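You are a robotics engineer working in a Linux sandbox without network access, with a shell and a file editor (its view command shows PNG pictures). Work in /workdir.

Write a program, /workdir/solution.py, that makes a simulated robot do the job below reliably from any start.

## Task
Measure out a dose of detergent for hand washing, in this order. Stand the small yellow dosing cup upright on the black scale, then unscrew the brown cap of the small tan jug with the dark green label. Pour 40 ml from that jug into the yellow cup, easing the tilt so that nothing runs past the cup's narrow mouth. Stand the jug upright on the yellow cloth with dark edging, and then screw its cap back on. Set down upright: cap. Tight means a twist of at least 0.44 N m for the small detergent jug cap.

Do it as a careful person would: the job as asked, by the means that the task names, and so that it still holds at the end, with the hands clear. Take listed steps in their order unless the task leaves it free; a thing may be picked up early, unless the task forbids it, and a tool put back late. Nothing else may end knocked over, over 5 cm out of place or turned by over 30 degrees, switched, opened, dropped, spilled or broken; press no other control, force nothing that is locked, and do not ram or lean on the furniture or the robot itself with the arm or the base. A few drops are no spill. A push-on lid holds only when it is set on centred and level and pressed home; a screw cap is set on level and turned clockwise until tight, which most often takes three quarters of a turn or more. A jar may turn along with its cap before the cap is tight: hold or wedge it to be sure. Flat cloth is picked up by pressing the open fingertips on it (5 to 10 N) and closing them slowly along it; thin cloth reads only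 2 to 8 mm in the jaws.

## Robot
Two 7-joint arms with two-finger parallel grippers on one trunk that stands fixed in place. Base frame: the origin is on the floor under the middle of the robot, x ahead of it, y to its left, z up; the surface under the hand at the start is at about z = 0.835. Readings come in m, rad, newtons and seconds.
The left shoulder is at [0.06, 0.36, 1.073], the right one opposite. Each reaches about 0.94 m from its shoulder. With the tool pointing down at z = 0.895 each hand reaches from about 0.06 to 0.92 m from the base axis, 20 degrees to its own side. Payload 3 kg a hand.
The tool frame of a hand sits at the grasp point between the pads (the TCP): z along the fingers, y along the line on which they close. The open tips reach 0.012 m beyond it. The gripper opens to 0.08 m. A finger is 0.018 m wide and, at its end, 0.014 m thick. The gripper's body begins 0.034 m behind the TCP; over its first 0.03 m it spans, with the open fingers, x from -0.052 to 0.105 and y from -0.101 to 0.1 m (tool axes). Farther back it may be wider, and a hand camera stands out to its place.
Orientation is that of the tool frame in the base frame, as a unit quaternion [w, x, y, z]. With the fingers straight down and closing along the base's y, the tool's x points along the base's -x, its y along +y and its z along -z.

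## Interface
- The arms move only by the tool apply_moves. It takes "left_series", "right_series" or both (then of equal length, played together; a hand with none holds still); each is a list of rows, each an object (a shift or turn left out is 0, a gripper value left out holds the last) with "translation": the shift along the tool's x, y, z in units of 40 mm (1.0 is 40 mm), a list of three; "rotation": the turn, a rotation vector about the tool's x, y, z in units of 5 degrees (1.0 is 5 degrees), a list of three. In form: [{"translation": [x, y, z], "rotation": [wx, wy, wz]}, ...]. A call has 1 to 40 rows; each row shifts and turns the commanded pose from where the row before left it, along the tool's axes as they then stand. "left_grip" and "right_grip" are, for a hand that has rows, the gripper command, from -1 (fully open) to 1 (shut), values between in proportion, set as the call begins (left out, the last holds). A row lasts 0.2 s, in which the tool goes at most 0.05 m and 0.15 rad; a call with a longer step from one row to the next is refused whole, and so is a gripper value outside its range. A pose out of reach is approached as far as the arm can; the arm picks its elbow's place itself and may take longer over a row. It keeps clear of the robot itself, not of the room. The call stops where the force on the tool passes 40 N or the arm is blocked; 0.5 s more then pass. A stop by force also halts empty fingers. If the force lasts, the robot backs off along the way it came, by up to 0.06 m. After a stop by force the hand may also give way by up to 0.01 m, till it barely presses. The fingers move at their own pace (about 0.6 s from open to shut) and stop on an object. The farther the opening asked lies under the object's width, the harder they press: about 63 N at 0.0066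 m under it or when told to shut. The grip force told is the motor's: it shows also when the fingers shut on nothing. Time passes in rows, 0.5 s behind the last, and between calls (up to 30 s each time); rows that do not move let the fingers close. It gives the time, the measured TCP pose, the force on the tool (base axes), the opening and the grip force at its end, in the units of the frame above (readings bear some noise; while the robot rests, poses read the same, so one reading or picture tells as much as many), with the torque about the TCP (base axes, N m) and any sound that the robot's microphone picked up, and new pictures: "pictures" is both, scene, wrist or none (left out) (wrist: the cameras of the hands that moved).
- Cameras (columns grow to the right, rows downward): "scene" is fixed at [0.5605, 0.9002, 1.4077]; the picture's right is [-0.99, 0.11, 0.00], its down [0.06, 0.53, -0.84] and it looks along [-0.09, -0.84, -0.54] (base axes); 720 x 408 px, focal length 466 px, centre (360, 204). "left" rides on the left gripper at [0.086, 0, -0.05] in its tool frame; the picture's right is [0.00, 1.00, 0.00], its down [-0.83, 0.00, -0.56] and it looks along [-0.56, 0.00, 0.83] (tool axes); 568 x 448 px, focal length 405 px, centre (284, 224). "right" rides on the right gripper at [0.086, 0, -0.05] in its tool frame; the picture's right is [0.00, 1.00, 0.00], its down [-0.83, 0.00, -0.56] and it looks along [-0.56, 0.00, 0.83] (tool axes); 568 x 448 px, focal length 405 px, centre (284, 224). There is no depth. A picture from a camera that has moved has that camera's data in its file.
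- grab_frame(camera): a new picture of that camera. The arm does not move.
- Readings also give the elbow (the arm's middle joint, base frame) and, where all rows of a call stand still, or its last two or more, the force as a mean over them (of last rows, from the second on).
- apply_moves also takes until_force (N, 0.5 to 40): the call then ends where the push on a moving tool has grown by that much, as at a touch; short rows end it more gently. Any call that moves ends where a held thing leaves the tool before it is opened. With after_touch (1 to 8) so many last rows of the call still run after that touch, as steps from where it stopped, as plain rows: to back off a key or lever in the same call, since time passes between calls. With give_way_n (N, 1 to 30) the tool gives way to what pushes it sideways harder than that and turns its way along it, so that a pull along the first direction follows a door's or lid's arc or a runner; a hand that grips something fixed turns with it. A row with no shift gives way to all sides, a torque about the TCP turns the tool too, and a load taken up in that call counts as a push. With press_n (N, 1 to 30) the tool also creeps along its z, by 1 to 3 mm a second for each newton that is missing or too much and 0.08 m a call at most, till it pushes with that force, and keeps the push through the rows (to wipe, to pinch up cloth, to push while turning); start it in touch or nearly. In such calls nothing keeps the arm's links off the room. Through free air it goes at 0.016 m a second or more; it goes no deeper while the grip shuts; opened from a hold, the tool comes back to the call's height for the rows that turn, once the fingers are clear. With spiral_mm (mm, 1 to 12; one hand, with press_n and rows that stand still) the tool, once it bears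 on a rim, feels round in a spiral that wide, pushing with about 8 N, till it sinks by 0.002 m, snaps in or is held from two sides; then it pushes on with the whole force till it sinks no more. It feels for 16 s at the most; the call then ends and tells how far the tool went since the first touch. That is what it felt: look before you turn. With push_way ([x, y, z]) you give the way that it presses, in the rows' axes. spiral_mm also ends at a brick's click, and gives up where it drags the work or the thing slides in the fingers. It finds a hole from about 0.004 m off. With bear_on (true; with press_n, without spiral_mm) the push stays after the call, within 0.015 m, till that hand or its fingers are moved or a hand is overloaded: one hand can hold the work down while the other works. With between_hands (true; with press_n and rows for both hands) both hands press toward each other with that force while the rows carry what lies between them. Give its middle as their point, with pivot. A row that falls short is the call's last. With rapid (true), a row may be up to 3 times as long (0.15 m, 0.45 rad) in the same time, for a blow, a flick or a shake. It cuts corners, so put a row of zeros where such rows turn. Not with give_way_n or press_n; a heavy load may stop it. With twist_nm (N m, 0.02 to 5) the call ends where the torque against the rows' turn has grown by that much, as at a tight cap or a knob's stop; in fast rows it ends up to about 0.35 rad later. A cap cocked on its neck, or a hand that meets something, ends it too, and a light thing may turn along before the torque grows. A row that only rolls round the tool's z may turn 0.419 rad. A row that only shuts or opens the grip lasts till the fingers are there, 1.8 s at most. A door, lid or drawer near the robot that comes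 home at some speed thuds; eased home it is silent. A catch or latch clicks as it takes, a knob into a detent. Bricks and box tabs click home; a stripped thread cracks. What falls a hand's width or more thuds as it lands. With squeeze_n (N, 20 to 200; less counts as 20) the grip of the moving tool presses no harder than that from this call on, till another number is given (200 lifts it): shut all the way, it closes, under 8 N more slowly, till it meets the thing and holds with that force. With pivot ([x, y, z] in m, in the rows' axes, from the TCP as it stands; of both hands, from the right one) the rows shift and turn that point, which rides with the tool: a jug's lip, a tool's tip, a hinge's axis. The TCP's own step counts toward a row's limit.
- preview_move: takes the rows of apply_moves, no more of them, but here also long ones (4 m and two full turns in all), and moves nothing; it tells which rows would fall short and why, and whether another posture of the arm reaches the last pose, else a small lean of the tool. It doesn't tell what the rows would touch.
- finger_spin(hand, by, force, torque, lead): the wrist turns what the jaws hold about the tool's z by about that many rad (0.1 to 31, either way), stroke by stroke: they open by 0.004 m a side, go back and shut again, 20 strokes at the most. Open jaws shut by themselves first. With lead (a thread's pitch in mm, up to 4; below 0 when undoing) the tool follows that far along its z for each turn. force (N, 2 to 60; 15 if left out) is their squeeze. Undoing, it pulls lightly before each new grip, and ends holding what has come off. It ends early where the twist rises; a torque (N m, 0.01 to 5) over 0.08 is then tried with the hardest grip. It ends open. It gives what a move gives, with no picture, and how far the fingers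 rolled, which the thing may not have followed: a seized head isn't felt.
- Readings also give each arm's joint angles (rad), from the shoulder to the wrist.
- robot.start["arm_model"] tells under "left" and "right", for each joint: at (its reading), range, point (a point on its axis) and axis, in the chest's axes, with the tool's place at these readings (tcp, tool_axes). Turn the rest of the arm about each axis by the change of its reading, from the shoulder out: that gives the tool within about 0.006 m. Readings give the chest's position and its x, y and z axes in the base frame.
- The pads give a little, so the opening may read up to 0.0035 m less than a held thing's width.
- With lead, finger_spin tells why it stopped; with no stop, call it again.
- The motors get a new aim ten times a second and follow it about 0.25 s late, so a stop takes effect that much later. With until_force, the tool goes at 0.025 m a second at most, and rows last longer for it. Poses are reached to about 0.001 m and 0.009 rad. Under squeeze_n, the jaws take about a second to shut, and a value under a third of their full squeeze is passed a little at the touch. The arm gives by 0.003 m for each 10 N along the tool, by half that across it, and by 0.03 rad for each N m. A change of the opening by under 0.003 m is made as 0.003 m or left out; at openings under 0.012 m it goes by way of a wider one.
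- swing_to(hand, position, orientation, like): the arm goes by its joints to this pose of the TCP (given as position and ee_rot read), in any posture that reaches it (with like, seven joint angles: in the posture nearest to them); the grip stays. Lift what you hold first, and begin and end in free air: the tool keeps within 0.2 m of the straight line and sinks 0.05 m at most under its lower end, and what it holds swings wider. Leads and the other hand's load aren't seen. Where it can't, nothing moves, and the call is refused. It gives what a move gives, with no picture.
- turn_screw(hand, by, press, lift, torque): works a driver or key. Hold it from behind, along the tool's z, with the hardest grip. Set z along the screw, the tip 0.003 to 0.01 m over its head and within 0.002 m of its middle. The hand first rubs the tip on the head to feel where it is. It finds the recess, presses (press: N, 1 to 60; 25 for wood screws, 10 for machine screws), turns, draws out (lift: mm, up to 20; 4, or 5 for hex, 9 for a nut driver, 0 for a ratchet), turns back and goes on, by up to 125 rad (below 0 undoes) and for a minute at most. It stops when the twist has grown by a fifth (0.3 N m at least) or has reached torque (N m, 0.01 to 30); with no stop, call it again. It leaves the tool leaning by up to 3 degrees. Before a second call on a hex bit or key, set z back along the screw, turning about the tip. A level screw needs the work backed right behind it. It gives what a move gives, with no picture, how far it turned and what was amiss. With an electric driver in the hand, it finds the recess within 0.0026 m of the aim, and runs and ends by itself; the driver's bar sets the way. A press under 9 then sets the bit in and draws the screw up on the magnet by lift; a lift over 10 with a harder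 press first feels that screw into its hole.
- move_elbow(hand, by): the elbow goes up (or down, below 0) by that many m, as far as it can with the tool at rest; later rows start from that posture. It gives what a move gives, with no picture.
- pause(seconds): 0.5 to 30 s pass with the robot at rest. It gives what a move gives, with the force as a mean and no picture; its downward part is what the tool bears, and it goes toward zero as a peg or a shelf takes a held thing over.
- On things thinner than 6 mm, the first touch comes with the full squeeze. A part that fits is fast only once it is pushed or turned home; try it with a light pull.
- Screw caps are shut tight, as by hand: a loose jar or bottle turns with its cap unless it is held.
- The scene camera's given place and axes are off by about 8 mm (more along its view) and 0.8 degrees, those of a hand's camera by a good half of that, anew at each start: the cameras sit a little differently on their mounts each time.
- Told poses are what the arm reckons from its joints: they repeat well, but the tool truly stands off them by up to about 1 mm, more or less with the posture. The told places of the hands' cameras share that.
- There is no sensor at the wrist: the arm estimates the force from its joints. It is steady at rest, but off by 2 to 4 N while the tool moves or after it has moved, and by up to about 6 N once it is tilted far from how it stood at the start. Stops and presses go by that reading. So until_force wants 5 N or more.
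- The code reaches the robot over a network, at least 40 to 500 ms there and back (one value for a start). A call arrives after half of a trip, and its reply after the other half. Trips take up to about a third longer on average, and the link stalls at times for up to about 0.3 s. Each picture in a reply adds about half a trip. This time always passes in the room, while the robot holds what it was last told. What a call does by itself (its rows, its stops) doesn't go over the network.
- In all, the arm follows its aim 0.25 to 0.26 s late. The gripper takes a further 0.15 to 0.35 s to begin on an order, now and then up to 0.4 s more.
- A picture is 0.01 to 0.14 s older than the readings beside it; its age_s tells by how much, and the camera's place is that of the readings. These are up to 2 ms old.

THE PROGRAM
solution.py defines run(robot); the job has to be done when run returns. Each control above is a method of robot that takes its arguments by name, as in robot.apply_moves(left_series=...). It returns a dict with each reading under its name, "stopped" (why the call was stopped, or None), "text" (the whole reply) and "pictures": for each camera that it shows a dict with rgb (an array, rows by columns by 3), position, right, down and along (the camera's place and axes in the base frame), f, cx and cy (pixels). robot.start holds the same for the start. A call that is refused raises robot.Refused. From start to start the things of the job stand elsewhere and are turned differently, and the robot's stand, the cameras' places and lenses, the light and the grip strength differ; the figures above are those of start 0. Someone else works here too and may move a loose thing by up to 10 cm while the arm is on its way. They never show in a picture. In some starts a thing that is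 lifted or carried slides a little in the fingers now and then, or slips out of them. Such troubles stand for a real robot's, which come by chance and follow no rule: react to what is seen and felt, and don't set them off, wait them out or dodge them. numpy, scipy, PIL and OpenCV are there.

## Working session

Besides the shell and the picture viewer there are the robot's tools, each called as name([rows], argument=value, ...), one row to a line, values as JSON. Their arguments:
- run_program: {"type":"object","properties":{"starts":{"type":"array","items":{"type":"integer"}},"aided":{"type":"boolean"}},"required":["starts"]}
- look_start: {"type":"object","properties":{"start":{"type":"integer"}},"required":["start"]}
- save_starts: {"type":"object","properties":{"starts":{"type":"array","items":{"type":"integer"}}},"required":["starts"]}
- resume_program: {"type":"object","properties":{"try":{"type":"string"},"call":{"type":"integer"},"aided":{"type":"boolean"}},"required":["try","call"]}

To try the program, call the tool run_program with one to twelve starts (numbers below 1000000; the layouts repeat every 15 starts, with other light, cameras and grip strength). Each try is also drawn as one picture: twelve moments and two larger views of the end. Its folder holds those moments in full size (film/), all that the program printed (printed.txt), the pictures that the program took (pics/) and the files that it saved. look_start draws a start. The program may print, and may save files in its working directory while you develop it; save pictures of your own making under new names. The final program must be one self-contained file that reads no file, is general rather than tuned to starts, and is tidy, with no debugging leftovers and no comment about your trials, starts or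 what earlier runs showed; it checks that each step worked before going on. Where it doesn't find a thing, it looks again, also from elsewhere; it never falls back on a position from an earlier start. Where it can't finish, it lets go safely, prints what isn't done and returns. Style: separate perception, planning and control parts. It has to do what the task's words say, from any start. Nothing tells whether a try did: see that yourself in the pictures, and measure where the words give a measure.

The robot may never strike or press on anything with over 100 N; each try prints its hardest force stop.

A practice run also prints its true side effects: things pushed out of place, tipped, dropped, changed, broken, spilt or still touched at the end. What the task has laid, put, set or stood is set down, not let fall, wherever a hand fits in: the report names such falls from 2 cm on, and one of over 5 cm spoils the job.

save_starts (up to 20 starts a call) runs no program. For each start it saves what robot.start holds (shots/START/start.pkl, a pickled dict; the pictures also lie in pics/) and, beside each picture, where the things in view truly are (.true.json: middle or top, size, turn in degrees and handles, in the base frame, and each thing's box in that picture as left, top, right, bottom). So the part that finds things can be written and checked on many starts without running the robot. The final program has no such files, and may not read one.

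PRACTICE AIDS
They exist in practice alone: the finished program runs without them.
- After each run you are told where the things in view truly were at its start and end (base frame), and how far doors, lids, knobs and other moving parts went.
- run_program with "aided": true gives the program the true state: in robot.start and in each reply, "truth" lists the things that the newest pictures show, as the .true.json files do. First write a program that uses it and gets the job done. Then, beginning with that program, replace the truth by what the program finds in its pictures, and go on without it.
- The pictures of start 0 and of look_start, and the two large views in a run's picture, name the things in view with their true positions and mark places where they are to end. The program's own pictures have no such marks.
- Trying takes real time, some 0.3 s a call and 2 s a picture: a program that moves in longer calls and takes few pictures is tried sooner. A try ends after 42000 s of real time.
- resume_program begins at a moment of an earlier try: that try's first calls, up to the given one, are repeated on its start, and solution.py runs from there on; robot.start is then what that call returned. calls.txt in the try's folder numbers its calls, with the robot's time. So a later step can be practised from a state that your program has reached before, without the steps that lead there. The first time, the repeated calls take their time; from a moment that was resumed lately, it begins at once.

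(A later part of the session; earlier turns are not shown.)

```bash
cd /workdir/dev; cat p0_geo.py p1_things.py p2_view.py
```

```text
"""Measure out a dose of detergent: cup onto the scale, cap off, pour, jug onto the cloth, cap on.

The file has four parts: geometry, perception, planning and control.
Lengths are in metres and angles in degrees unless a name says otherwise.
"""
from collections import namedtuple
from contextlib import suppress
from functools import cached_property
from itertools import combinations, product

import cv2
import numpy as np
from scipy.optimize import least_squares
from scipy.spatial import Delaunay, cKDTree
from scipy.spatial.transform import Rotation

# ============================================================================ geometry

UP = np.array([0.0, 0.0, 1.0])


class Pose:
    """A rigid placement: position p and rotation matrix R."""

    def __init__(self, p=(0, 0, 0), R=np.eye(3)):
        self.p, self.R = np.array(p, float), np.array(R, float)

    def __matmul__(self, other):
        return Pose(self.p + self.R @ other.p, self.R @ other.R)

    def __call__(self, points):
        return np.asarray(points) @ self.R.T + self.p

    def inv(self):
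        return Pose(-self.R.T @ self.p, self.R.T)

    def shifted(self, by):
        return Pose(self.p + by, self.R)

    def raised(self, by):
        return self.shifted(by * UP)

    def at_height(self, z):
        return self.raised(z - self.p[2])

    def gap(self, other):
        """Distance and angle to another pose."""
        return np.linalg.norm(self.p - other.p), np.degrees(np.linalg.norm(log_rot(self.R.T @ other.R)))

    def apart(self, other):
        """Distance to another pose as seen from above."""
        return np.linalg.norm(self.p[:2] - other.p[:2])

    @property
    def yaw(self):
        return bearing(self.R[:, 0])

    @property
    def lean(self):
        return np.degrees(np.arccos(np.clip(self.R[2, 2], -1, 1)))


def exp_rot(vector_rad):
    return cv2.Rodrigues(np.array(vector_rad, float))[0]


def log_rot(R):
    return Rotation.from_matrix(R).as_rotvec()


def turn(axis, angle):
    return exp_rot(np.asarray(axis, float) * np.radians(angle))


def swing_between(a, b):
    """The least turn, as a vector in rad, that takes one direction into another."""
    axis = np.cross(a, b)
    return axis / max(np.linalg.norm(axis), 1e-9) * np.arctan2(np.linalg.norm(axis), np.dot(a, b))


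def heading(angle):
    return np.array([np.cos(np.radians(angle)), np.sin(np.radians(angle)), 0.0])


def bearing(vector):
    return np.degrees(np.arctan2(vector[1], vector[0]))


def wrap(angle):
    return (angle + 180) % 360 - 180


def standing(xy, z, yaw=0.0):
    return Pose([xy[0], xy[1], z], turn(UP, yaw))


def tool_axes(azimuth, dip=90.0):
    """Fingers point along the azimuth, dipped below the level; the camera trails or hangs under them."""
    return turn(UP, azimuth) @ turn([0, 1, 0], dip - 90) @ np.diag([-1.0, 1.0, -1.0])


def tool_angles(tool):
    """Azimuth and dip of a tool whose jaws close along a level line."""
    return bearing(tool.R[:, 1]) - 90, 90 + np.degrees(np.arctan2(tool.R[2, 0], -tool.R[2, 2]))


def ring(a, b, z, power=2.0, x=0.0, n=24):
    """Level superellipse with half axes a and b; a higher power gives a squarer outline."""
    t = np.linspace(0, 2 * np.pi, n, endpoint=False)
    c, s = np.cos(t), np.sin(t)
    return np.c_[x + a * np.sign(c) * np.abs(c) ** (2 / power), b * np.sign(s) * np.abs(s) ** (2 / power), np.full(n, z)]


def block(low, high, step=0.012):
    """Points that fill a box."""
    return np.array(list(product(*[np.linspace(a, b, max(2, int((b - a) / step) + 1)) for a, b in zip(low, high)])))


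def solid(shape, step=0.007):
    """Points that fill a list of convex point sets."""
    grids = [block(part.min(0), part.max(0), step) for part in shape]
    return np.vstack([*shape, *(grid[Delaunay(part).find_simplex(grid) >= 0] for part, grid in zip(shape, grids))])


# ---------------------------------------------------------------------------- what is known of robot and things

COUNTER_Z = 0.835
CLOTH_Z = COUNTER_Z + 0.009
CAMERA_ON_TOOL = Pose([0.086, 0, -0.05], np.column_stack([[0, 1, 0], [-0.8269, 0, -0.5624], [-0.5624, 0, 0.8269]]))
PAD_MARKS = np.array([[-0.0051, 0.04, 0.0114], [0.0061, 0.05, 0.0111]])  # innermost and topmost point of a pad in the picture
FINGER = np.vstack([block([-0.01, -0.001, 0], [0.01, 0.018, 0.013], 1), block([-0.012, 0, -0.034], [0.012, 0.03, -0.012], 1)])
OPEN_FINGERS = np.vstack([block([-0.009, 0.04 * side, -0.034], [0.009, 0.058 * side, 0.012]) for side in (-1, 1)])
HAND = np.vstack([
    block([-0.032, -0.103, -0.105], [0.032, 0.103, -0.034]), block([-0.052, -0.022, -0.09], [0, 0.022, -0.034]),
    block([0.06, -0.02, -0.085], [0.11, 0.02, -0.034]), block([-0.05, -0.05, -0.26], [0.05, 0.05, -0.105], 0.02), OPEN_FINGERS,
])


def drum(r_low, r_high, z_low, z_high):
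    return np.vstack([ring(r_low, r_low, z_low), ring(r_high, r_high, z_high)])


def rod(start, end, radius):
    ball = radius * np.vstack([ring(np.cos(a), np.cos(a), np.sin(a), n=8) for a in (-1.2, -0.5, 0, 0.5, 1.2)])
    return np.vstack([ball + start, ball + end])


# A shape is a list of convex point sets; its origin lies in the middle of its foot.
CUP_RADIUS, CUP_HEIGHT = 0.0278, 0.057
CUP = [drum(0.024, CUP_RADIUS, 0, CUP_HEIGHT)]

CAP_HEIGHT = 0.042
CAP = [drum(0.0184, 0.0184, 0, 0.016), np.vstack([drum(0.0146, 0.0142, 0.016, 0.039), ring(0.012, 0.012, CAP_HEIGHT)])]

# The jug's z runs up through its neck and its x points to its handle.
NECK_RADIUS, NECK_TOP, CAP_SEAT = 0.0136, 0.176, 0.163
JUG = [
    np.vstack([ring(0.0365, 0.0265, 0, 4), ring(0.0395, 0.0306, 0.005, 4), ring(0.0395, 0.0306, 0.128, 4),
               ring(0.0364, 0.0271, 0.138, 3.3), ring(0.0289, 0.021, 0.15, 2.4), ring(0.0156, 0.0156, 0.16)]),
    drum(NECK_RADIUS, NECK_RADIUS, 0.155, NECK_TOP),
    np.vstack([ring(a, b, z, 3, 0.054) for a, b, z in ((0.0185, 0.0242, 0.001), (0.0205, 0.0262, 0.008), (0.0205, 0.0262, 0.048), (0.0155, 0.0212, 0.056))]),
    rod([0.068, 0, 0.05], [0.066, 0, 0.123], 0.007),
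    rod([0.066, 0, 0.123], [0.0556, 0, 0.137], 0.007),
    rod([0.0556, 0, 0.137], [0.034, 0, 0.137], 0.007),
]

# The scale's origin lies under the middle of its display, and its x points to its pan.
SCALE_MIDDLE, SCALE_HALF, SCALE_HEIGHT = 0.085, np.array([0.11, 0.085]), 0.018
PAN_AT = np.array([0.103, 0, SCALE_HEIGHT])
DISPLAY_HALF = np.array([0.01275, 0.03075])
DISPLAY = [block([*-DISPLAY_HALF, SCALE_HEIGHT], [*DISPLAY_HALF, SCALE_HEIGHT], 1)]
SCALE = [np.vstack([ring(*SCALE_HALF, z, 12, SCALE_MIDDLE, n=40) for z in (0.003, SCALE_HEIGHT)])]

# How a thing looks: its shapes by colour, the foremost first.
CUP_LOOK = {"cup": CUP}
CAP_LOOK = {"cap": CAP}
OPEN_JUG_LOOK = {"jug": JUG}
SHUT_JUG_LOOK = {"cap": [part + CAP_SEAT * UP for part in CAP], "jug": JUG}
SCALE_LOOK = {"display": DISPLAY, "black": SCALE}

# Colours as margins that must all be positive, from the roots of the white-balanced channels:
# r is red less green, y is green less blue and l is green.
COLOURS = {
    "cup": lambda r, y, l: [(r - 0.56) / 0.12, (y - 1.75) / 0.2],
    "cap": lambda r, y, l: [(r - 0.62) / 0.2, (r + 0.1 - y) / 0.15, (y - r + 1.0) / 0.2, (2.1 - r) / 0.15],
    "jug": lambda r, y, l: [(r - 0.52) / 0.12, (1.9 - y) / 0.2, (y - 0.6) / 0.2, (y - r) / 0.15],
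    "label": lambda r, y, l: [(0.15 - r) / 0.1, (r + 0.8) / 0.1, (y - 0.5) / 0.15, (1.5 - y) / 0.15, (10 - l) / 0.7],
    "cloth": lambda r, y, l: [(0.42 - r) / 0.12, (r + 0.7) / 0.15, (y - 1.9) / 0.4],
    "display": lambda r, y, l: [(-0.2 - r) / 0.1, (r + 1.0) / 0.15, (0.9 - y) / 0.2, (l - 8) / 1.0],
    "black": lambda r, y, l: [(8.8 - l) / 1.0, (0.4 - np.abs(r)) / 0.1, (0.5 - np.abs(y)) / 0.15],
}

# A grip: how far above the thing's foot it is, what the jaws may read on it, and their squeeze in N.
Grip = namedtuple("Grip", "z narrowest widest squeeze")
CUP_GRIP = Grip(0.043, 0.046, 0.059, 20)
CAP_GRIP = Grip(0.032, 0.024, 0.04, 200)
SHUT_JUG_GRIP = CAP_GRIP._replace(z=CAP_SEAT + CAP_GRIP.z)
OPEN_JUG_GRIP = Grip(0.174, 0.022, 0.04, 200)
FLANK_GRIP = Grip(0.103, 0.055, 0.066, 200)


class Thing:
    """A loose thing, and where it was last seen or felt. While a hand holds it, its pose rides with that hand."""

    def __init__(self, name, look, grip=None, side_lean=None):
        """A round thing is given the lean that it has when it lies on its side."""
        self.name, self.look, self.grip = name, look, grip
        self.is_round = side_lean is not None
        self.rests = [self.resting_at(lean) for lean in ((0, side_lean, 180) if self.is_round else (0,))]
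        self.holder, self.in_holder, self.located = None, None, False

    @property
    def shape(self):
        return sum(self.look.values(), [])

    def resting_at(self, lean):
        """The thing on the level z = 0; if it leans, with its middle over the origin."""
        R = turn([0, 1, 0], lean)
        points = np.vstack(self.shape) @ R.T
        return Pose([-points[:, 0].mean(), 0, -points[:, 2].min()], R) if lean else Pose()

    @property
    def pose(self):
        return self.holder.pose @ self.in_holder if self.holder else self.in_holder

    @pose.setter
    def pose(self, pose):
        self.in_holder = self.holder.pose.inv() @ pose if self.holder else pose

    def pass_to(self, holder):
        pose, self.holder = self.pose, holder
        self.pose = pose


class Cloth:
    """The folded cloth, by points that cover its yellow top face."""

    def __init__(self, points):
        self.points, self.p = points, points.mean(0)

    def distance(self, point):
        return np.linalg.norm(self.points[:, :2] - point[:2], axis=1).min()


# ============================================================================ perception


class Camera:
    """A hand's camera: how it truly sits on its mount, and what colour it gives to the counter."""

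    def __init__(self):
        self.mount = Pose()
        self.white = np.ones(3)

    def calibrate(self, views):
        """Learn both from pictures of the same still scene that were taken with open jaws."""
        self.white = np.median([counter_colour(view.rgb) for view in views], axis=0)
        features = [sift_features(view) for view in views]
        pairs = [(views[i], views[j], *match_features(features[i], features[j])) for i, j in combinations(range(len(views)), 2)]
        weights = np.concatenate([pair[4] for pair in pairs])
        pads = pad_outline(views)
        spread = np.repeat([0.006, 0.008], 3)

        def ray_gaps():
            gaps, depths = [], []
            for first, second, a, b, _ in pairs:
                A, B = first.pose, second.pose
                a, b = a @ A.R.T, b @ B.R.T
                normal = np.cross(a, b)
                size = np.maximum(np.linalg.norm(normal, axis=1), 1e-6)
                gaps.append(normal @ (B.p - A.p) / size)
                depths.append(np.sum(np.cross(B.p - A.p, b) * normal, axis=1) / size**2)
            return np.concatenate(gaps), np.concatenate(depths)

        def misfit(x, used, noise):
            self.mount = Pose(x[:3], exp_rot(x[3:]))
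            into_camera = (CAMERA_ON_TOOL @ self.mount).inv()
            marks = [np.diag(views[0].pixels(into_camera(PAD_MARKS * [1, side, 1]))) - seen for side, seen in pads]
            return np.concatenate([(ray_gaps()[0] * weights)[used] / noise, x / spread, *np.repeat(marks, 4, axis=0) / 4])

        x, self.mount = np.zeros(6), Pose()
        for gate, noise in ((0.03, 0.004), (0.005, 0.0015), (0.0025, 0.001)):
            gaps, depths = ray_gaps()
            used = (np.abs(gaps) < gate) & (depths > 0.1) & (depths < 0.9)
            x = least_squares(misfit, x, loss="soft_l1", x_scale=spread, args=(used, noise)).x
            self.mount = Pose(x[:3], exp_rot(x[3:]))


def counter_colour(rgb):
    """Colour of the bright but not burnt-out half of a picture, scaled to a mean of one."""
    pixels = rgb[:320:4, ::4].reshape(-1, 3).astype(float)
    pixels = pixels[pixels.max(1) < 250]
    colour = np.median(pixels[pixels.min(1) >= np.percentile(pixels.min(1), 55)], axis=0)
    return colour / colour.mean()


def sift_features(view):
    points, descriptors = cv2.SIFT_create(contrastThreshold=0.015, enable_precise_upscale=True).detectAndCompute(
        cv2.cvtColor(view.rgb, cv2.COLOR_RGB2GRAY), cv2.erode(view.uncovered().astype(np.uint8), np.ones((61, 61))))
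    rays = view.rays_in_camera(np.array([point.pt for point in points]))
    return rays, np.sqrt(descriptors / descriptors.sum(1, keepdims=True)), np.array([point.size for point in points])


def match_features(a, b):
    """Rays to the features that two pictures share, and a weight that falls with the feature's size."""
    matches = [best for best, second in cv2.BFMatcher().knnMatch(a[1], b[1], k=2) if best.distance < 0.8 * second.distance]
    i, j = np.array([m.queryIdx for m in matches], int), np.array([m.trainIdx for m in matches], int)
    return a[0][i], b[0][j], 5 / np.maximum(5, np.maximum(a[2][i], b[2][j]))


def pad_outline(views):
    """Innermost column and top row of each black finger pad: the patches that are dark in every picture."""
    brightest = np.max([view.rgb.max(2) / np.percentile(view.rgb.max(2), 85) for view in views], axis=0)
    dark = cv2.morphologyEx((brightest < 0.55).astype(np.uint8), cv2.MORPH_OPEN, np.ones((5, 5)))
    dark[:280] = 0
    _, labels, stats, middles = cv2.connectedComponentsWithStats(dark)
    found = []
    for side in (-1, 1):
        areas = stats[1:, cv2.CC_STAT_AREA] * (side * (middles[1:, 0] - dark.shape[1] / 2) > 0)
        if areas.size and areas.max() > 1500:
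            rows, columns = np.nonzero(labels == 1 + areas.argmax())
            found.append((side, np.array([side * np.sort(side * columns)[15], np.sort(rows)[30]])))
    return found


class View:
    """One picture of a hand's camera."""

    def __init__(self, picture, camera, gap):
        self.rgb, self.f, self.camera = np.ascontiguousarray(picture["rgb"]), picture["f"], camera
        self.gap = gap
        self.covered = []  # outlines of things that are known to stand in front
        self.centre = np.array([picture["cx"], picture["cy"]]) - 0.5
        axes = np.column_stack([picture["right"], picture["down"], picture["along"]])
        self.told = Pose(picture["position"], Rotation.from_matrix(axes).as_matrix())
        self.maps = {}

    @property
    def pose(self):
        return self.told @ self.camera.mount

    def pixels(self, in_camera):
        return self.centre + self.f * in_camera[..., :2] / np.maximum(in_camera[..., 2:], 0.005)

    def project(self, points):
        return self.pixels(self.pose.inv()(points))

    def shows(self, points, margin=4):
        pixels = self.project(points)
        return np.all((pixels > margin) & (pixels < np.array(self.rgb.shape[1::-1]) - margin), axis=-1)

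    def rays_in_camera(self, pixels):
        rays = np.c_[(pixels - self.centre) / self.f, np.ones(len(pixels))]
        return rays / np.linalg.norm(rays, axis=1, keepdims=True)

    def sample(self, image, points):
        """The image's values at a grid of points in the room."""
        return cv2.remap(image, self.project(points).astype(np.float32), None, cv2.INTER_LINEAR)

    @cached_property
    def tones(self):
        """Red less green, green less blue, and green: of the roots of the white-balanced channels."""
        rgb = cv2.GaussianBlur(self.rgb.astype(np.float32), (0, 0), 0.9)
        red, green, blue = cv2.split(np.sqrt(rgb / self.camera.white.astype(np.float32)))
        return cv2.merge([red - green, green - blue, green])

    def likeness(self, colour):
        """Map from -1 (another colour) to 1 (this colour); 0 where the picture can't tell."""
        if colour not in self.maps:
            like = np.clip(np.min(COLOURS[colour](*cv2.split(self.tones)), axis=0), -1, 1)
            like[(self.rgb[..., 0] > 252) & (self.tones[..., 1] > 0.6) & (colour != "cloth")] = 0
            like[self.rgb.min(2) > 240] = -1
            if colour == "jug":
                beside = cv2.dilate((like > 0.5).astype(np.uint8), np.ones((61, 61))) > 0
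                like = np.where(beside, np.maximum(like, np.minimum(self.likeness("label"), 0.5)), like)
            contours, _ = cv2.findContours((like > 0).astype(np.uint8), cv2.RETR_EXTERNAL, cv2.CHAIN_APPROX_SIMPLE)
            enclosed = cv2.drawContours(np.zeros(like.shape, np.uint8), contours, -1, 1, cv2.FILLED) > 0
            like[enclosed] = np.maximum(like[enclosed], 0.2)
            self.maps[colour] = like
        return self.maps[colour] * self.uncovered()

    def outlines(self, shape, pose):
        into_camera = self.pose.inv() @ pose
        return [cv2.convexHull(self.pixels(into_camera(part)).astype(np.float32))[:, 0] for part in shape]

    def cover(self, shape, pose):
        """Disregard what lies behind this shape."""
        self.covered += self.outlines([part.mean(0) + 1.12 * (part - part.mean(0)) for part in shape], pose)

    def uncovered(self):
        finger = FINGER + [0, self.gap / 2, 0]
        fingers = self.outlines([finger, finger * [1, -1, 1]], self.told @ CAMERA_ON_TOOL.inv())
        return paint(fingers + self.covered, self.rgb.shape[:2]) == 0


def paint(outlines, size):
    mask = np.zeros(size, np.uint8)
    for outline in outlines:
        cv2.fillConvexPoly(mask, np.round(outline * 16).astype(np.int32), 1, shift=4)
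    return mask
```

```bash
cd /workdir/dev; cat p3_find.py p6_ctl.py
```

```text
# ---------------------------------------------------------------------------- finding things

# How far a pose may be off: shifts, and turns in rad. IN_JAWS is in the tool's axes, the others in the base's.
STANDS_ROUND = np.array([0.03, 0.03, 0, 0, 0, 0])
STANDS_TURNED = np.array([0.03, 0.03, 0, 0, 0, 0.4])
STANDS_LEANING = np.array([0.03, 0.03, 0.002, 0.08, 0.08, 0.4])
LIES_ANYHOW = np.array([0.03, 0.03, 0.012, 0.2, 0.2, 0.4])
SITS_ON_NECK = np.array([0.006, 0.006, 0.008, 0.1, 0.1, 0])
IN_JAWS = np.array([0.006, 0.002, 0.006, 0.02, 0.1, 0.02])
LEAST_MERIT = 0.5
NEAR_REACH = 5  # pixels
EDGE_TRUST = 6.0  # a whole outline weighs as much as this many marks that are each good to a pixel


def outline_points(view, look, pose):
    """Points along a thing's visible outline, in its own frame, with their outward normals in the picture."""
    into_camera, covers = view.pose.inv() @ pose, []
    for colour, shape in look.items():
        covers.append(view.outlines(shape, pose))
        for index, part in enumerate(shape):
            pixels = view.pixels(into_camera(part))
            hull = cv2.convexHull(pixels.astype(np.float32), returnPoints=False)[:, 0]
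            hull = np.r_[hull, hull[0]]
            sides = np.diff(pixels[hull], axis=0)
            lengths = np.maximum(np.linalg.norm(sides, axis=1), 1e-6)
            run = np.r_[0, np.cumsum(lengths)]
            marks = np.arange(0, run[-1], max(5, run[-1] / 150))
            points = np.column_stack([np.interp(marks, run, part[hull, k]) for k in range(3)])
            normals = (sides[:, ::-1] * [1, -1] / lengths[:, None])[np.searchsorted(run, marks, "right") - 1]
            others = sum(covers[:-1], []) + covers[-1][:index] + covers[-1][index + 1:]
            hidden = (paint(others, view.rgb.shape[:2]) > 0) | ~view.uncovered()
            outside = view.pixels(into_camera(points)) + 2 * normals
            seen = cv2.remap((~hidden).astype(np.uint8), outside[None].astype(np.float32), None, cv2.INTER_NEAREST)[0] > 0
            if seen.any():
                yield colour, points[seen], normals[seen]


def steps_along(image, pixels, normals, reach, width):
    """At each whole offset along the normals, the image's mean just inside less its mean just outside."""
    offsets = np.arange(-reach - width, reach + width) + 0.5
    lines = cv2.remap(image, (pixels[:, None] + offsets[:, None] * normals[:, None]).astype(np.float32), None, cv2.INTER_LINEAR,
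                      borderMode=cv2.BORDER_REPLICATE)
    total = np.cumsum(np.concatenate([0 * lines[:, :1], lines], axis=1), axis=1)
    return (2 * total[:, width:-width] - total[:, :-2 * width] - total[:, 2 * width:]) / width


def nearest_edges(view, colour, pixels, normals, reach):
    """Along each normal, how far off the thing's edge lies, and whether there is one.

    From afar the edge is where the colour ends. Near by it is the sharpest change of tone, since sheen pales the rims.
    """
    fall = steps_along(view.likeness(colour), pixels, normals, reach, 4)
    if reach > NEAR_REACH:
        strength = fall / 1.15
    else:
        change = np.linalg.norm(steps_along(view.tones, pixels, normals, reach, 2) * [3, 3, 1], axis=2)
        strength = np.sqrt(change / 0.7) * np.clip(1 + 0.5 * fall, 0.3, 1.5)
    offsets = np.arange(-reach, reach + 1)
    best = np.argmax(strength * (1 - 0.2 * np.abs(offsets) / reach), axis=1)
    peak = strength[np.arange(len(best)), best]
    weights = np.maximum(strength - 0.8 * peak[:, None], 0) * (np.abs(offsets - offsets[best, None]) <= 2) + 1e-9
    return weights @ offsets / weights.sum(1), peak > 1


def coloured_share(views, look, pose):
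    """Of what the pictures show within the thing's outline, the share that has the thing's colours."""
    good = total = 0
    for view in views:
        free = view.uncovered()
        for colour, shape in look.items():
            inside = free & (paint(view.outlines(shape, pose), free.shape) > 0)
            good, total, free = good + np.sum(view.likeness(colour)[inside] >= 0), total + inside.sum(), free & ~inside
    return good / max(total, 300)


def fit(views, look, pose, spread, pivot=None):
    """Move a thing till its outline lies on its edges in the pictures. Gives the pose and its merit, from 0 to 1."""
    free, pivot = spread > 0, pivot or Pose(pose.p)

    def moved(x):
        change = np.zeros(6)
        change[free] = x * spread[free]
        return pivot @ Pose(change[:3], exp_rot(change[3:])) @ pivot.inv() @ pose

    def misses(x):
        now = moved(x)
        return np.concatenate([np.sum(view.project(now(points)) * normals, axis=1) - goals for view, points, normals, goals in edges])

    x = np.zeros(free.sum())
    for reach in (22, 12, 8, 5, 4):
        edges, count = [], 0
        for view in views:
            for colour, points, normals in outline_points(view, look, moved(x)):
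                pixels = view.project(moved(x)(points))
                offsets, sharp = nearest_edges(view, colour, pixels, normals, reach)
                edges.append((view, points[sharp], normals[sharp], (np.sum(pixels * normals, axis=1) + offsets)[sharp]))
                count += len(points)
        if sum(len(edge[1]) for edge in edges) < 12:
            return pose, 0.0
        for _ in range(5):
            miss = misses(x)
            slopes = np.column_stack([(misses(x + 1e-3 * unit) - miss) / 1e-3 for unit in np.eye(len(x))])
            weighted = slopes.T * EDGE_TRUST / len(miss) / (1 + (miss / (0.45 * reach))**2)
            x = x - np.linalg.solve(weighted @ slopes + np.eye(len(x)), weighted @ miss + x)
    return moved(x), np.sum(np.abs(misses(x)) < 2.5) / max(count, 30) * coloured_share(views, look, moved(x))


def confirm(views, look, pose, spread, pivot=None):
    """The pose of a thing made exact, or None if it isn't about there."""
    seen, merit = fit(views, look, pose, spread, pivot)
    return seen if merit >= LEAST_MERIT and seen.gap(pose)[0] < 0.02 else None


def level_spread(thing, pose):
    """How a thing can be moved over a level without a change in how it rests."""
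    return STANDS_ROUND if thing.is_round and abs(pose.R[2, 2]) > 0.95 else STANDS_TURNED


def probe_score(views, look, rest, places, yaws, within=1.0):
    """For each place and yaw, how well points inside the thing fall on its colours."""
    score = np.zeros((len(places), len(yaws)))
    for colour, shape in look.items():
        probes = rest(np.vstack([part.mean(0) + share * (part - part.mean(0))[::step] for part in shape
                                 for share, step in ((0.85, 1 + len(part) // 12), (0.45, 1 + len(part) // 7))]))
        probes = probes[np.hypot(probes[:, 0], probes[:, 1]) < within]
        for view in views if len(probes) else []:
            likeness = view.likeness(colour)
            for k, yaw in enumerate(yaws):
                score[:, k] += view.sample(likeness, places[:, None] + probes @ turn(UP, yaw).T).mean(1)
    return score


def likely_poses(views, thing, rest, level, around, radius):
    """The few poses within a square about a place in which a thing that rests so would best match the colours."""
    steps = np.arange(-radius, radius + 1e-6, 0.006)
    places = np.array([[around[0] + a, around[1] + b, level] for a in steps for b in steps])
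    score = probe_score(views, thing.look, rest, places, [0], within=0.024)[:, 0]
    yaws = np.arange(0, 360, 10) if level_spread(thing, rest) is STANDS_TURNED else np.zeros(1)
    found = []
    while len(found) < 6 and score.max() > 0:
        distance = np.linalg.norm(places - places[score.argmax()], axis=1)
        near = places[distance < 0.02]
        turned = probe_score(views, thing.look, rest, near, yaws)
        for _ in yaws[:2]:
            i, k = np.unravel_index(turned.argmax(), turned.shape)
            found.append((turned[i, k], standing(near[i], level, yaws[k]) @ rest))
            turned[:, np.abs(wrap(yaws - yaws[k])) < 45] = -np.inf
        score[distance < 0.03] = 0
    found.sort(key=lambda item: -item[0])
    return [pose for value, pose in found[:3] if value > 0.5 * found[0][0]]


def find(views, thing, around, radius):
    """Pose of a thing within a square about a place, or None. It may lie flat on counter or scale, or lean on something."""
    fits = [fit(views, thing.look, pose, level_spread(thing, pose))
            for rest, level in product(thing.rests, (COUNTER_Z, COUNTER_Z + SCALE_HEIGHT))
            for pose in likely_poses(views, thing, rest, level, around, radius)]
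    fits.sort(key=lambda result: -result[1])
    leaning = [fit(views, thing.look, pose, LIES_ANYHOW) for pose, _ in fits[:3]]
    fits += [(pose, 0.9 * merit) for pose, merit in leaning]
    pose, merit = max(fits, key=lambda result: result[1], default=(None, 0))
    return pose if merit >= LEAST_MERIT else None


def find_cloth(views, around, radius):
    """The yellow cloth with dark edging within a square about a place, or None."""
    step = 0.003
    steps = np.arange(-radius, radius, step)
    grid = np.stack(np.meshgrid(around[0] + steps, around[1] + steps, [CLOTH_Z], indexing="ij"), -1)[:, :, 0]
    yellow, black = (np.max([view.sample(view.likeness(colour), grid) for view in views], axis=0) > 0.3 for colour in ("cloth", "black"))
    count, labels = cv2.connectedComponents(cv2.morphologyEx(yellow.astype(np.uint8), cv2.MORPH_OPEN, np.ones((7, 7))))
    for face in sorted((labels == k for k in range(1, count)), key=np.sum, reverse=True):
        edging = ~yellow & (cv2.dilate(face.astype(np.uint8), np.ones((5, 5))) > 0)
        if face.sum() * step**2 > 0.005 and black[edging].mean() > 0.35:
            return Cloth(grid[face])
    return None


def cloth_lies_there(views, cloth):
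    """Whether most of what isn't covered of the cloth's face is seen to be yellow."""
    likeness = np.array([view.sample(view.likeness("cloth"), cloth.points[None]) for view in views])
    return np.sum(likeness > 0) > 1.5 * np.sum(likeness < 0)


# ============================================================================ control

# A pace: metres and degrees a row at the most, and whether to ease in and out.
Pace = namedtuple("Pace", "step angle eased")
FREE, NEAR, TOUCH = Pace(0.045, 8, False), Pace(0.02, 6, False), Pace(0.004, 1, False)
CARRY, BRIMFUL, TILTING = Pace(0.03, 8, True), Pace(0.025, 4, True), Pace(0.02, 4, False)
WRIST_MIDDLE = -0.785  # rad, the middle of the last joint's range
WRIST_SENSE = {"left": -1, "right": 1}  # how that joint runs as the tool rolls


class Trouble(Exception):
    """Something didn't work out; the step may be tried again."""


class FellShort(Trouble):
    """A hand didn't get to its goal."""


class Arm:
    """One arm with its gripper and its camera."""

    def __init__(self, robot, side):
        self.robot, self.side, self.readings = robot, side, robot.start
        self.camera = Camera()
        self.goal = self.pose  # of the last rows
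        self.held = self.grip = self.held_gap = None

    def reading(self, name):
        return self.readings[f"{self.side}_{name}"]

    @property
    def pose(self):
        return Pose(self.reading("position"), Rotation.from_quat(np.roll(self.reading("ee_rot"), -1)).as_matrix())

    @property
    def gap(self):
        return self.reading("finger_gap")

    def command(self, control, **arguments):
        """Call the robot, and make sure that what is held is still there."""
        try:
            self.readings = getattr(self.robot, control)(**arguments)
        except self.robot.Refused as refusal:
            raise Trouble(f"the robot refused {control}: {refusal}")
        stopped = self.readings["stopped"] or ""
        if self.held and (self.gap < self.held_gap - 0.008 or f"({self.side} hand): the held thing left" in stopped):
            lost = self.held
            self.note_hold(None)
            lost.located = False
            raise Trouble(f"the {lost.name} slipped out of the {self.side} hand")
        return stopped

    def play(self, rows, **options):
        """Play rows; gives why they were stopped, if they were."""
        for first in range(0, len(rows), 40):
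            stopped = self.command("apply_moves", **{f"{self.side}_series": rows[first:first + 40]}, **options)
            if stopped:
                return stopped
        return ""

    def follow(self, poses, pace, start=None, unwind=None, **options):
        """Go through poses in straight lines. On the line to the pose unwind, the wrist rolls toward its middle."""
        rows, self.goal = [], poses[-1]
        for here, there in zip([start or self.pose, *poses], poses):
            rows += rows_between(here, there, pace, self.roll_to_middle(there) if there is unwind else 0)
        return self.play(rows, **options)

    def roll_to_middle(self, goal):
        """The tool's roll in rad that would leave the wrist in the middle of its range at this goal."""
        sweep = wrap(bearing(goal.p - SHOULDERS[self.side]) - bearing(self.pose.p - SHOULDERS[self.side]))
        return np.radians(sweep) * goal.R[2, 2] - WRIST_SENSE[self.side] * (self.reading("joint angles")[6] - WRIST_MIDDLE)

    def move(self, *poses, pace=NEAR, within=0.004, unwind=None):
        """Go through poses and make sure of the last."""
        for _ in range(3):
            stopped = self.follow(poses, pace, unwind=unwind)
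            distance, angle = self.pose.gap(poses[-1])
            if distance < within and angle < 2 or stopped or distance > 0.02 or angle > 10:
                break
            poses, pace, unwind = poses[-1:], NEAR, None
        if distance > 0.006 or angle > 3:
            raise FellShort(f"the {self.side} hand stopped {1000 * distance:.0f} mm and {angle:.0f} degrees short. {stopped}")

    def travel(self, goal):
        """Go to a pose by way of the free room over the things."""
        if self.pose.gap(goal)[0] < 0.004 and self.pose.gap(goal)[1] < 2:
            return
        over = at_clear_height(self.side, goal)
        rise, sink = [at_clear_height(self.side, self.pose)] * is_low(self.pose), [goal] * is_low(goal)
        self.move(*rise, over, *sink, pace=CARRY if self.held else FREE, unwind=over)

    def park(self):
        self.travel(PARKED[self.side])

    def wait(self, seconds):
        self.command("pause", seconds=seconds)

    def look(self):
        """A picture from here. It also tells how a held thing sits in the jaws; what that hides is disregarded."""
        view = View(self.robot.grab_frame(camera=self.side)["pictures"][self.side], self.camera, self.gap)
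        if self.held:
            self.held.pose = confirm([view], self.held.look, self.held.pose, IN_JAWS, self.pose) or self.held.pose
            view.cover(self.held.shape, self.held.pose)
        return view

    def look_from(self, pose):
        """A picture from this pose, or from as near to it as the arm gets."""
        with suppress(FellShort):
            self.travel(pose)
        return self.look()

    def ease_to(self, pose, force=8):
        """Go slowly over a stretch that has to be free; gives whether it was."""
        for _ in range(2):
            self.follow([pose], TOUCH, until_force=force)
            if self.pose.gap(pose)[0] < 0.004:
                return True
        return False

    def lower(self, onto, force=6):
        """Go down to a pose, and past it if need be, till what is held bears on something."""
        for _ in range(4):
            before = self.pose
            if not self.follow([onto.raised(-0.025)], TOUCH, until_force=force):
                break
            if self.pose.p[2] < onto.p[2] + 0.004 or self.pose.gap(before)[0] < 0.003:
                return
        raise Trouble(f"the {self.held.name} found nothing to stand on")

    def shut_on(self, name, way, grip):
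        """Go the last stretch to a grip and shut the jaws."""
        if len(way) > 1:
            self.move(*way[:-1], within=0.002)
        if not self.ease_to(way[-1]):
            raise Trouble(f"the {self.side} hand met something on its way to the {name}")
        self.play([{}], **{f"{self.side}_grip": 1}, squeeze_n=grip.squeeze)
        if not grip.narrowest < self.gap < grip.widest:
            raise Trouble(f"the {self.side} jaws shut to {1000 * self.gap:.0f} mm, which isn't the {name}")

    def take(self, thing, way, grip):
        thing.located = False
        self.shut_on(thing.name, way, grip)
        thing.located = True
        self.note_hold(thing, grip)

    def note_hold(self, thing, grip=None):
        if self.held:
            self.held.pass_to(None)
        self.held, self.grip, self.held_gap = thing, grip, self.gap
        if thing:
            thing.pass_to(self)

    def open(self):
        self.note_hold(None)
        if self.gap < 0.075:
            self.play([{}], **{f"{self.side}_grip": -1})

    def withdraw(self):
        """Let go, draw back along the fingers and rise into the free room."""
        self.open()
        if is_low(self.pose):
            azimuth, dip = tool_angles(self.pose)
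            back = backed_off(self.pose, 0.07)
            if self.follow([back, at_clear_height(self.side, Pose(back.p, tool_axes(azimuth, np.clip(dip, 65, 115))))], NEAR):
                raise Trouble(f"the {self.side} hand met something as it withdrew")

    def put_down(self):
        """Set what is held on whatever is under it."""
        if self.held:
            self.lower(self.pose.raised(COUNTER_Z - self.held.pose.p[2]))
        self.withdraw()

    def spin(self, by_rad, torque, lead_mm):
        return self.command("finger_spin", hand=self.side, by=by_rad, force=60, torque=torque, lead=lead_mm)
```

```bash
cd /workdir/dev; cat p5_plan.py
```

```text
# ============================================================================ planning

SHOULDERS = {"left": np.array([0.06, 0.36, 1.073]), "right": np.array([0.06, -0.36, 1.073])}
PARKED = {"left": Pose([0.42, 0.58, 1.2], tool_axes(0)), "right": Pose([0.42, -0.34, 1.24], tool_axes(0))}
AZIMUTHS = {"left": (-190, 75), "right": (-55, 235)}  # how far each wrist turns a downward tool
EASY_AZIMUTH = {"left": -15, "right": 25}
CLEAR_Z = COUNTER_Z + 0.26  # a hand above this passes over the jug, even with the cup in its jaws

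# Pictures that cover the counter in front of the arms: point looked at, azimuth, dip, distance.
OVERVIEW = {
    "right": [((0.55, 0.05, 0.88), -35, 98, 0.42), ((0.56, 0.11, 0.92), 10, 103, 0.42),
              ((0.53, 0.16, 0.89), 40, 85, 0.44), ((0.50, 0.28, 0.84), 65, 94, 0.42)],
    "left": [((0.53, 0.36, 0.84), 45, 90, 0.43), ((0.53, 0.42, 0.84), 0, 100, 0.44), ((0.53, 0.32, 0.84), -35, 88, 0.48),
             ((0.56, 0.16, 0.93), -60, 100, 0.42), ((0.56, 0.18, 0.93), -5, 105, 0.42)],
}
WORKSPACE = (0.55, 0.28), 0.38  # middle and half width
SEARCH_PLACES = [(0.55, 0.25), (0.55, 0.05), (0.55, 0.45)]

SIDE_GRIP = Pose([-0.0175, 0, FLANK_GRIP.z], tool_axes(0, 20))  # on the jug's flanks, from the side without the handle

# The jug's yaw at each of its stations, and the heading of the pour from the handle's.
OPENING_YAW, WAITING_YAW, POURING_YAW, RESTING_YAW, POUR_HEADING = -85, -75, -110, -70, 55
POUR_POINT = 0.013 * heading(POUR_HEADING) + 0.157 * UP  # where the stream leaves the jug
JUG_POINTS = solid(JUG)


def overreach(side, tool):
    """How far the wrist would lie beyond the arm's easy reach."""
    wrist = tool.inv()(SHOULDERS[side]) + [0, 0, 0.21]
    return max(0, np.hypot(wrist[2], np.linalg.norm(wrist[:2]) - 0.088) - 0.695)


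def within_reach(side, tool):
    """The pose, drawn toward the shoulder if need be."""
    return tool.shifted(-1.2 * overreach(side, tool) * heading(bearing(tool.p - SHOULDERS[side])))


# ---------------------------------------------------------------------------- where to look from

def camera_at(target, azimuth, dip, distance):
    """Tool pose from which the hand's camera looks at a point."""
    camera = Pose(R=tool_axes(azimuth, dip)) @ CAMERA_ON_TOOL
    return Pose(np.asarray(target) - distance * camera.R[:, 2] - camera.p, tool_axes(azimuth, dip))


def looks_around(side, place):
    """Tool poses for pictures of one place from three sides."""
    return [within_reach(side, camera_at([*place[:2], COUNTER_Z + 0.06], EASY_AZIMUTH[side] + offset, dip, 0.37))
            for offset, dip in ((50, 92), (0, 108), (-50, 92))]


def watching_poses(scale):
    """Tool poses from which the right camera sees display, cup and jug at once; the closest come first."""
    target = scale([0.05, 0.02, 0.075])
    return [camera_at(target, *choice) for choice in ((85, 62, 0.32), (90, 55, 0.34), (75, 66, 0.35))]


# ---------------------------------------------------------------------------- where things go

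def beside_scale(scale, ahead, left, yaw=0.0):
    return standing(scale([SCALE_MIDDLE + ahead, left, 0]), COUNTER_Z, yaw)


def off_cloth(wanted, cloth, clearance):
    """The place nearest to the one wanted that leaves this much room to the cloth."""
    places = [wanted.shifted([dx, dy, 0]) for dx, dy in product(np.arange(-0.02, 0.051, 0.01), np.arange(-0.05, 0.061, 0.01))]
    return min(places, key=lambda place: place.apart(wanted) + 5 * max(0, clearance - cloth.distance(place.p)))


def opening_place(scale, cloth):
    """Where the jug stands for opening: in both hands' reach, between the scale and the cloth."""
    return off_cloth(beside_scale(scale, -0.05, -0.25, OPENING_YAW), cloth, 0.11)


def cap_place(scale, cloth):
    return off_cloth(beside_scale(scale, 0.02, -0.28), cloth, 0.055)


def cap_aside(cloth):
    """Where the right hand holds the cap while the jug is carried."""
    return at_clear_height("right", Pose(cloth.p + [0.05, -0.14, 0], tool_axes(5)))


def waiting_place(scale):
    """Where the jug hangs ready for pouring."""
    return beside_scale(scale, -0.05, 0.18, WAITING_YAW)


def resting_place(cloth):
    """The jug with its heavy end well inside the soft edge of the cloth."""
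    return standing(cloth.p + 0.016 * heading(RESTING_YAW), CLOTH_Z, RESTING_YAW)


def stands_at(pose, place, within=0.03):
    return pose.apart(place) < within and abs(pose.p[2] - place.p[2]) < 0.008 and pose.lean < 7


# ---------------------------------------------------------------------------- how to grip, carry and put down

class Room:
    """Where a hand has room: over the front of the counter, clear of the things on it and of the clutter round them."""

    def __init__(self, scale, cloth, things):
        self.into_scale = beside_scale(scale, 0, 0, scale.yaw).inv()
        self.right_end = self.into_scale(cloth.p)[1] - 0.15
        self.things = cKDTree(np.vstack([thing.pose(solid(thing.shape)) for thing in things] + [np.zeros((1, 3))]))

    def crowding(self, *tools):
        """A cost that sets in as the open hand comes near anything, and is 9 or more where it touches."""
        points = np.vstack([tool(HAND) for tool in tools])
        x, y, z = self.into_scale(points).T
        gaps_and_margins = [
            (self.things.query(points, distance_upper_bound=0.035)[0], 0.035),
            (np.max([np.abs(x) - SCALE_HALF[0], np.abs(y) - SCALE_HALF[1], z - SCALE_HEIGHT], axis=0), 0.004),
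            (z, 0.002),
            (SCALE_HALF[0] + 0.135 - x, 0.035),  # bottles and a wall cabinet at the back
            (np.maximum(SCALE_HALF[0] + 0.015 - x, z - 0.036), 0.008),  # low things in front of those
            (np.maximum(y - self.right_end, z - 0.16), 0.02),  # a spray can beyond the cloth
        ]
        return sum(9 * max(0, 1 - gaps.min() / margin) ** 2 for gaps, margin in gaps_and_margins)

    def is_open_between(self, start, goal):
        """Whether the hand can go straight from one pose to the other without more crowding than at the ends."""
        between = [start.shifted(share * (goal.p - start.p)) for share in np.linspace(0.1, 0.9, 9)]
        return start.gap(goal)[1] < 10 and self.crowding(*between) < self.crowding(start, goal) + 1


def backed_off(tool, distance):
    return tool @ Pose([0, 0, -distance])


def is_low(tool):
    return bool(tool(HAND)[:, 2].min() < CLEAR_Z - 0.005)


def at_clear_height(side, tool):
    return within_reach(side, tool.raised(CLEAR_Z - tool(HAND)[:, 2].min())) if is_low(tool) else tool


def on_axis(pose, height, azimuth, held=Pose(R=tool_axes(0))):
    """Tool pose that puts the TCP, or the foot of what is held, on a thing's axis and in line with it."""
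    R = exp_rot(swing_between(tool_axes(azimuth) @ held.R[:, 2], pose.R[:, 2])) @ tool_axes(azimuth)
    return Pose(pose(height * UP) - R @ held.p, R)


def righting_dip(thing, in_hand):
    """The dip at which a held thing stands as near upright as the counter lets the hand go, and the lean that is left."""
    ups = np.array([tool_axes(0, dip)[2] for dip in range(180)])
    room = (HAND @ ups.T).min(0) - (in_hand(np.vstack(thing.shape)) @ ups.T).min(0)
    leans = np.where(room > 0.003, np.degrees(np.arccos(np.clip(ups @ in_hand.R[:, 2], -1, 1))), 180)
    return leans.argmin(), leans.min()


def plan_pick(thing, side, room):
    """Tool pose that grips the cup or the cap, however it lies, so that it can then be stood up best."""
    low, high = AZIMUTHS[side]
    axis, pose = thing.pose.R[:, 2], thing.pose
    if abs(axis[2]) > 0.95:
        azimuths = range(low + 10, high + 1, 15)
    else:
        azimuths = [a for a in bearing(axis) + np.arange(-360, 361, 180) if low <= a <= high]
    points = pose(np.vstack(thing.shape))
    grip_point = pose.p + (thing.grip.z if axis[2] > -0.95 else np.ptp(points[:, 2]) - thing.grip.z) * axis

    def gripping(azimuth, dip):
        tool = Pose(grip_point, tool_axes(azimuth, dip))
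        return tool.raised(max(0, points[:, 2].min() + 0.003 - tool(OPEN_FINGERS)[:, 2].min()))

    def cost(choice):
        tool = gripping(*choice)
        way = [backed_off(tool, distance) for distance in (0, 0.05, 0.11)]
        crowding = room.crowding(*way) + 200 * max(overreach(side, pose) for pose in way)
        lean = righting_dip(thing, tool.inv() @ pose)[1]
        return crowding + lean / 10 + abs(choice[1] - 90) / 40 + abs(choice[0] - EASY_AZIMUTH[side]) / 200

    return gripping(*min(product(azimuths, range(66, 133, 4 if len(azimuths) < 4 else 12)), key=cost))


def plan_put(thing, place, side, room):
    """Tool pose that sets the held cup or cap on a place."""
    dip = righting_dip(thing, thing.in_holder)[0]
    low, high = AZIMUTHS[side]
    now = (low + high) / 2 + wrap(tool_angles(thing.holder.pose)[0] - (low + high) / 2)
    if dip > 110:  # the arm tips the fingers that far only outward and to its side
        now = bearing(place.p - SHOULDERS[side]) + {"left": -125, "right": 125}[side]
    elif dip < 75 or not low <= now <= high:
        now = EASY_AZIMUTH[side]

    def putting(azimuth):
        held = Pose(R=tool_axes(azimuth, dip)) @ thing.in_holder
        return Pose(place.p - [*held.p[:2], held(np.vstack(thing.shape))[:, 2].min()], tool_axes(azimuth, dip))

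    def cost(azimuth):
        tool = putting(azimuth)
        return room.crowding(tool, backed_off(tool, 0.07)) + 200 * overreach(side, tool) + abs(azimuth - now) / 40

    return putting(min([now, *range(low, high, 15)], key=cost))


def jug_swing(azimuth, wanted):
    """Of a wanted turn of the jug, either way round, the part that the left wrist can make from this azimuth."""
    low, high = AZIMUTHS["left"]
    azimuth = (low + high) / 2 + wrap(azimuth - (low + high) / 2)
    swings = [np.clip(azimuth + way, low, high) - azimuth for way in (wrap(wanted), wrap(wanted) - np.copysign(360, wrap(wanted)))]
    return min(swings, key=lambda swing: abs(wrap(wanted - swing)))


def plan_top_grip(jug, goal, room):
    """Tool pose that takes the jug by its top so that the wrist can then turn it to its goal."""
    def cost(azimuth):
        wanted = goal.yaw - jug.pose.yaw
        swing = jug_swing(azimuth, wanted)
        strain = abs(swing) + max(abs(azimuth + 45), abs(azimuth + swing + 45))
        return room.crowding(on_axis(jug.pose, jug.grip.z, azimuth)) + abs(wrap(wanted - swing)) / 15 + strain / 200

    return on_axis(jug.pose, jug.grip.z, min(range(-170, 71, 10), key=cost))


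def approach_along(grip):
    """The poses to look from on the way to a grip, and those of the last stretch."""
    return [backed_off(grip, 0.11), backed_off(grip, 0.04)], [backed_off(grip, 0.036), grip]


def approach_flanks(jug):
    """The same for the grip on the jug's flanks."""
    grip = jug @ SIDE_GRIP
    high = jug @ Pose(SIDE_GRIP.p + [-0.09, 0, 0.17], tool_axes(0, 65))
    return [high], [backed_off(grip, 0.07).raised(0.01), backed_off(grip, 0.04), grip]


def flanks_are_open(jug, room):
    return abs(wrap(jug.yaw + 91)) < 29 and room.crowding(*approach_flanks(jug)[1]) < 9


def jug_route(start, goal, cup):
    """Poses of the upright jug that lead to above a goal: low over the counter, and past the cup in front of it."""
    z = COUNTER_Z + 0.052
    lane = [standing([cup.p[0] - 0.084, np.clip(end.p[1], cup.p[1] - 0.25, cup.p[1] + 0.12)], z, -90) for end in (start, goal)]
    return [standing(start.p, z, start.yaw), *(lane if start.apart(goal) > 0.05 else []), standing(goal.p, z, goal.yaw)]


def pouring_tool(tilt, cup, scale, jug_in_hand):
    """Tool pose for a tilt of the jug: it swings in from its waiting place, and pours into the cup from as low as is safe."""
    share = eased(min(tilt / Dosing.FIRST_TILT, 1))
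    yaw = WAITING_YAW + share * (POURING_YAW - WAITING_YAW)
    R = turn(np.cross(UP, heading(yaw + POUR_HEADING)), tilt) @ turn(UP, yaw)
    jug = Pose(share * cup.p + (1 - share) * waiting_place(scale)(POUR_POINT) - R @ POUR_POINT, R)
    tool = jug @ jug_in_hand.inv()
    points = np.vstack([jug(JUG_POINTS), tool(HAND)])
    off_cup = np.linalg.norm(points[:, :2] - cup.p[:2], axis=1) - CUP_RADIUS - 0.01
    off_scale = np.max(np.abs(scale.inv()(points)[:, :2] - [SCALE_MIDDLE, 0]) - SCALE_HALF, axis=1) - 0.01
    floor = np.max([np.full(len(points), COUNTER_Z + 0.018), cup.p[2] + CUP_HEIGHT + 0.016 - np.maximum(off_cup, 0) * 2,
                    COUNTER_Z + SCALE_HEIGHT + 0.023 - np.maximum(off_scale, 0)], axis=0)
    return tool.raised(np.max(floor - points[:, 2]))


def eased(share):
    return share**2 * (3 - 2 * share)


def rows_between(start, goal, pace, roll_near=0.0):
    """Rows for apply_moves along a straight line. The tool rolls the way round that comes nearest to roll_near, in rad."""
    relative = start.R.T @ goal.R
    swing = swing_between(UP, relative[:, 2])
    roll = np.radians(Pose(R=exp_rot(-swing) @ relative).yaw)
    roll += 2 * np.pi * np.round((roll_near - roll) / (2 * np.pi))
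    count = max(np.linalg.norm(goal.p - start.p) / pace.step, np.degrees(np.hypot(np.linalg.norm(swing), roll)) / pace.angle, 1)
    shares = eased(np.linspace(0, 1, int(np.ceil(1.5 * count)) + 1)) if pace.eased else np.linspace(0, 1, int(np.ceil(count)) + 1)
    poses = [Pose(start.p + s * (goal.p - start.p), start.R @ exp_rot(s * swing) @ exp_rot(s * roll * UP)) for s in shares]
    steps = [a.inv() @ b for a, b in zip(poses, poses[1:])]
    return [{"translation": (s.p / 0.04).tolist(), "rotation": (np.degrees(log_rot(s.R)) / 5).tolist()} for s in steps]


# ---------------------------------------------------------------------------- how far to tilt

class Dosing:
    """Chooses the jug's next tilt from the weights read so far, in grams."""

    FIRST_TILT, LAST_TILT, EASE_BACK = 50.0, 100.0, 6.0

    def __init__(self, dose, empty):
        self.dose, self.empty = dose, empty
        self.tilt, self.poured, self.gain = self.FIRST_TILT, 0, 0.0

    def is_plausible(self, weight):
        """A leap in the weight is a misread display, a touch or a gush: each calls for a halt."""
        return weight is not None and -2 <= weight - self.empty - self.poured <= 9

    def note(self, weight):
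        poured = weight - self.empty
        self.gain, self.poured = 0.5 * self.gain + 0.5 * max(poured - self.poured, 0), poured

    def note_halt(self, weight):
        """Take the weight at rest; the pour is to go on from a little short of where it was."""
        self.poured, self.gain, self.tilt = weight - self.empty, 0.0, max(self.tilt - 2, self.FIRST_TILT)

    @property
    def is_enough(self):
        """Whether the dose is in the cup or on its way there."""
        return self.poured + 1.5 * self.gain >= self.dose - 1

    def next_tilt(self):
        good_gain = np.clip((self.dose - self.poured) / 8, 0.6, 2.5)
        if self.poured <= 0:
            self.tilt += 0.8
        elif self.gain < 0.6 * good_gain:
            self.tilt += 0.25
        elif self.gain > 2 * good_gain:
            self.tilt -= 0.5
        return self.tilt
```

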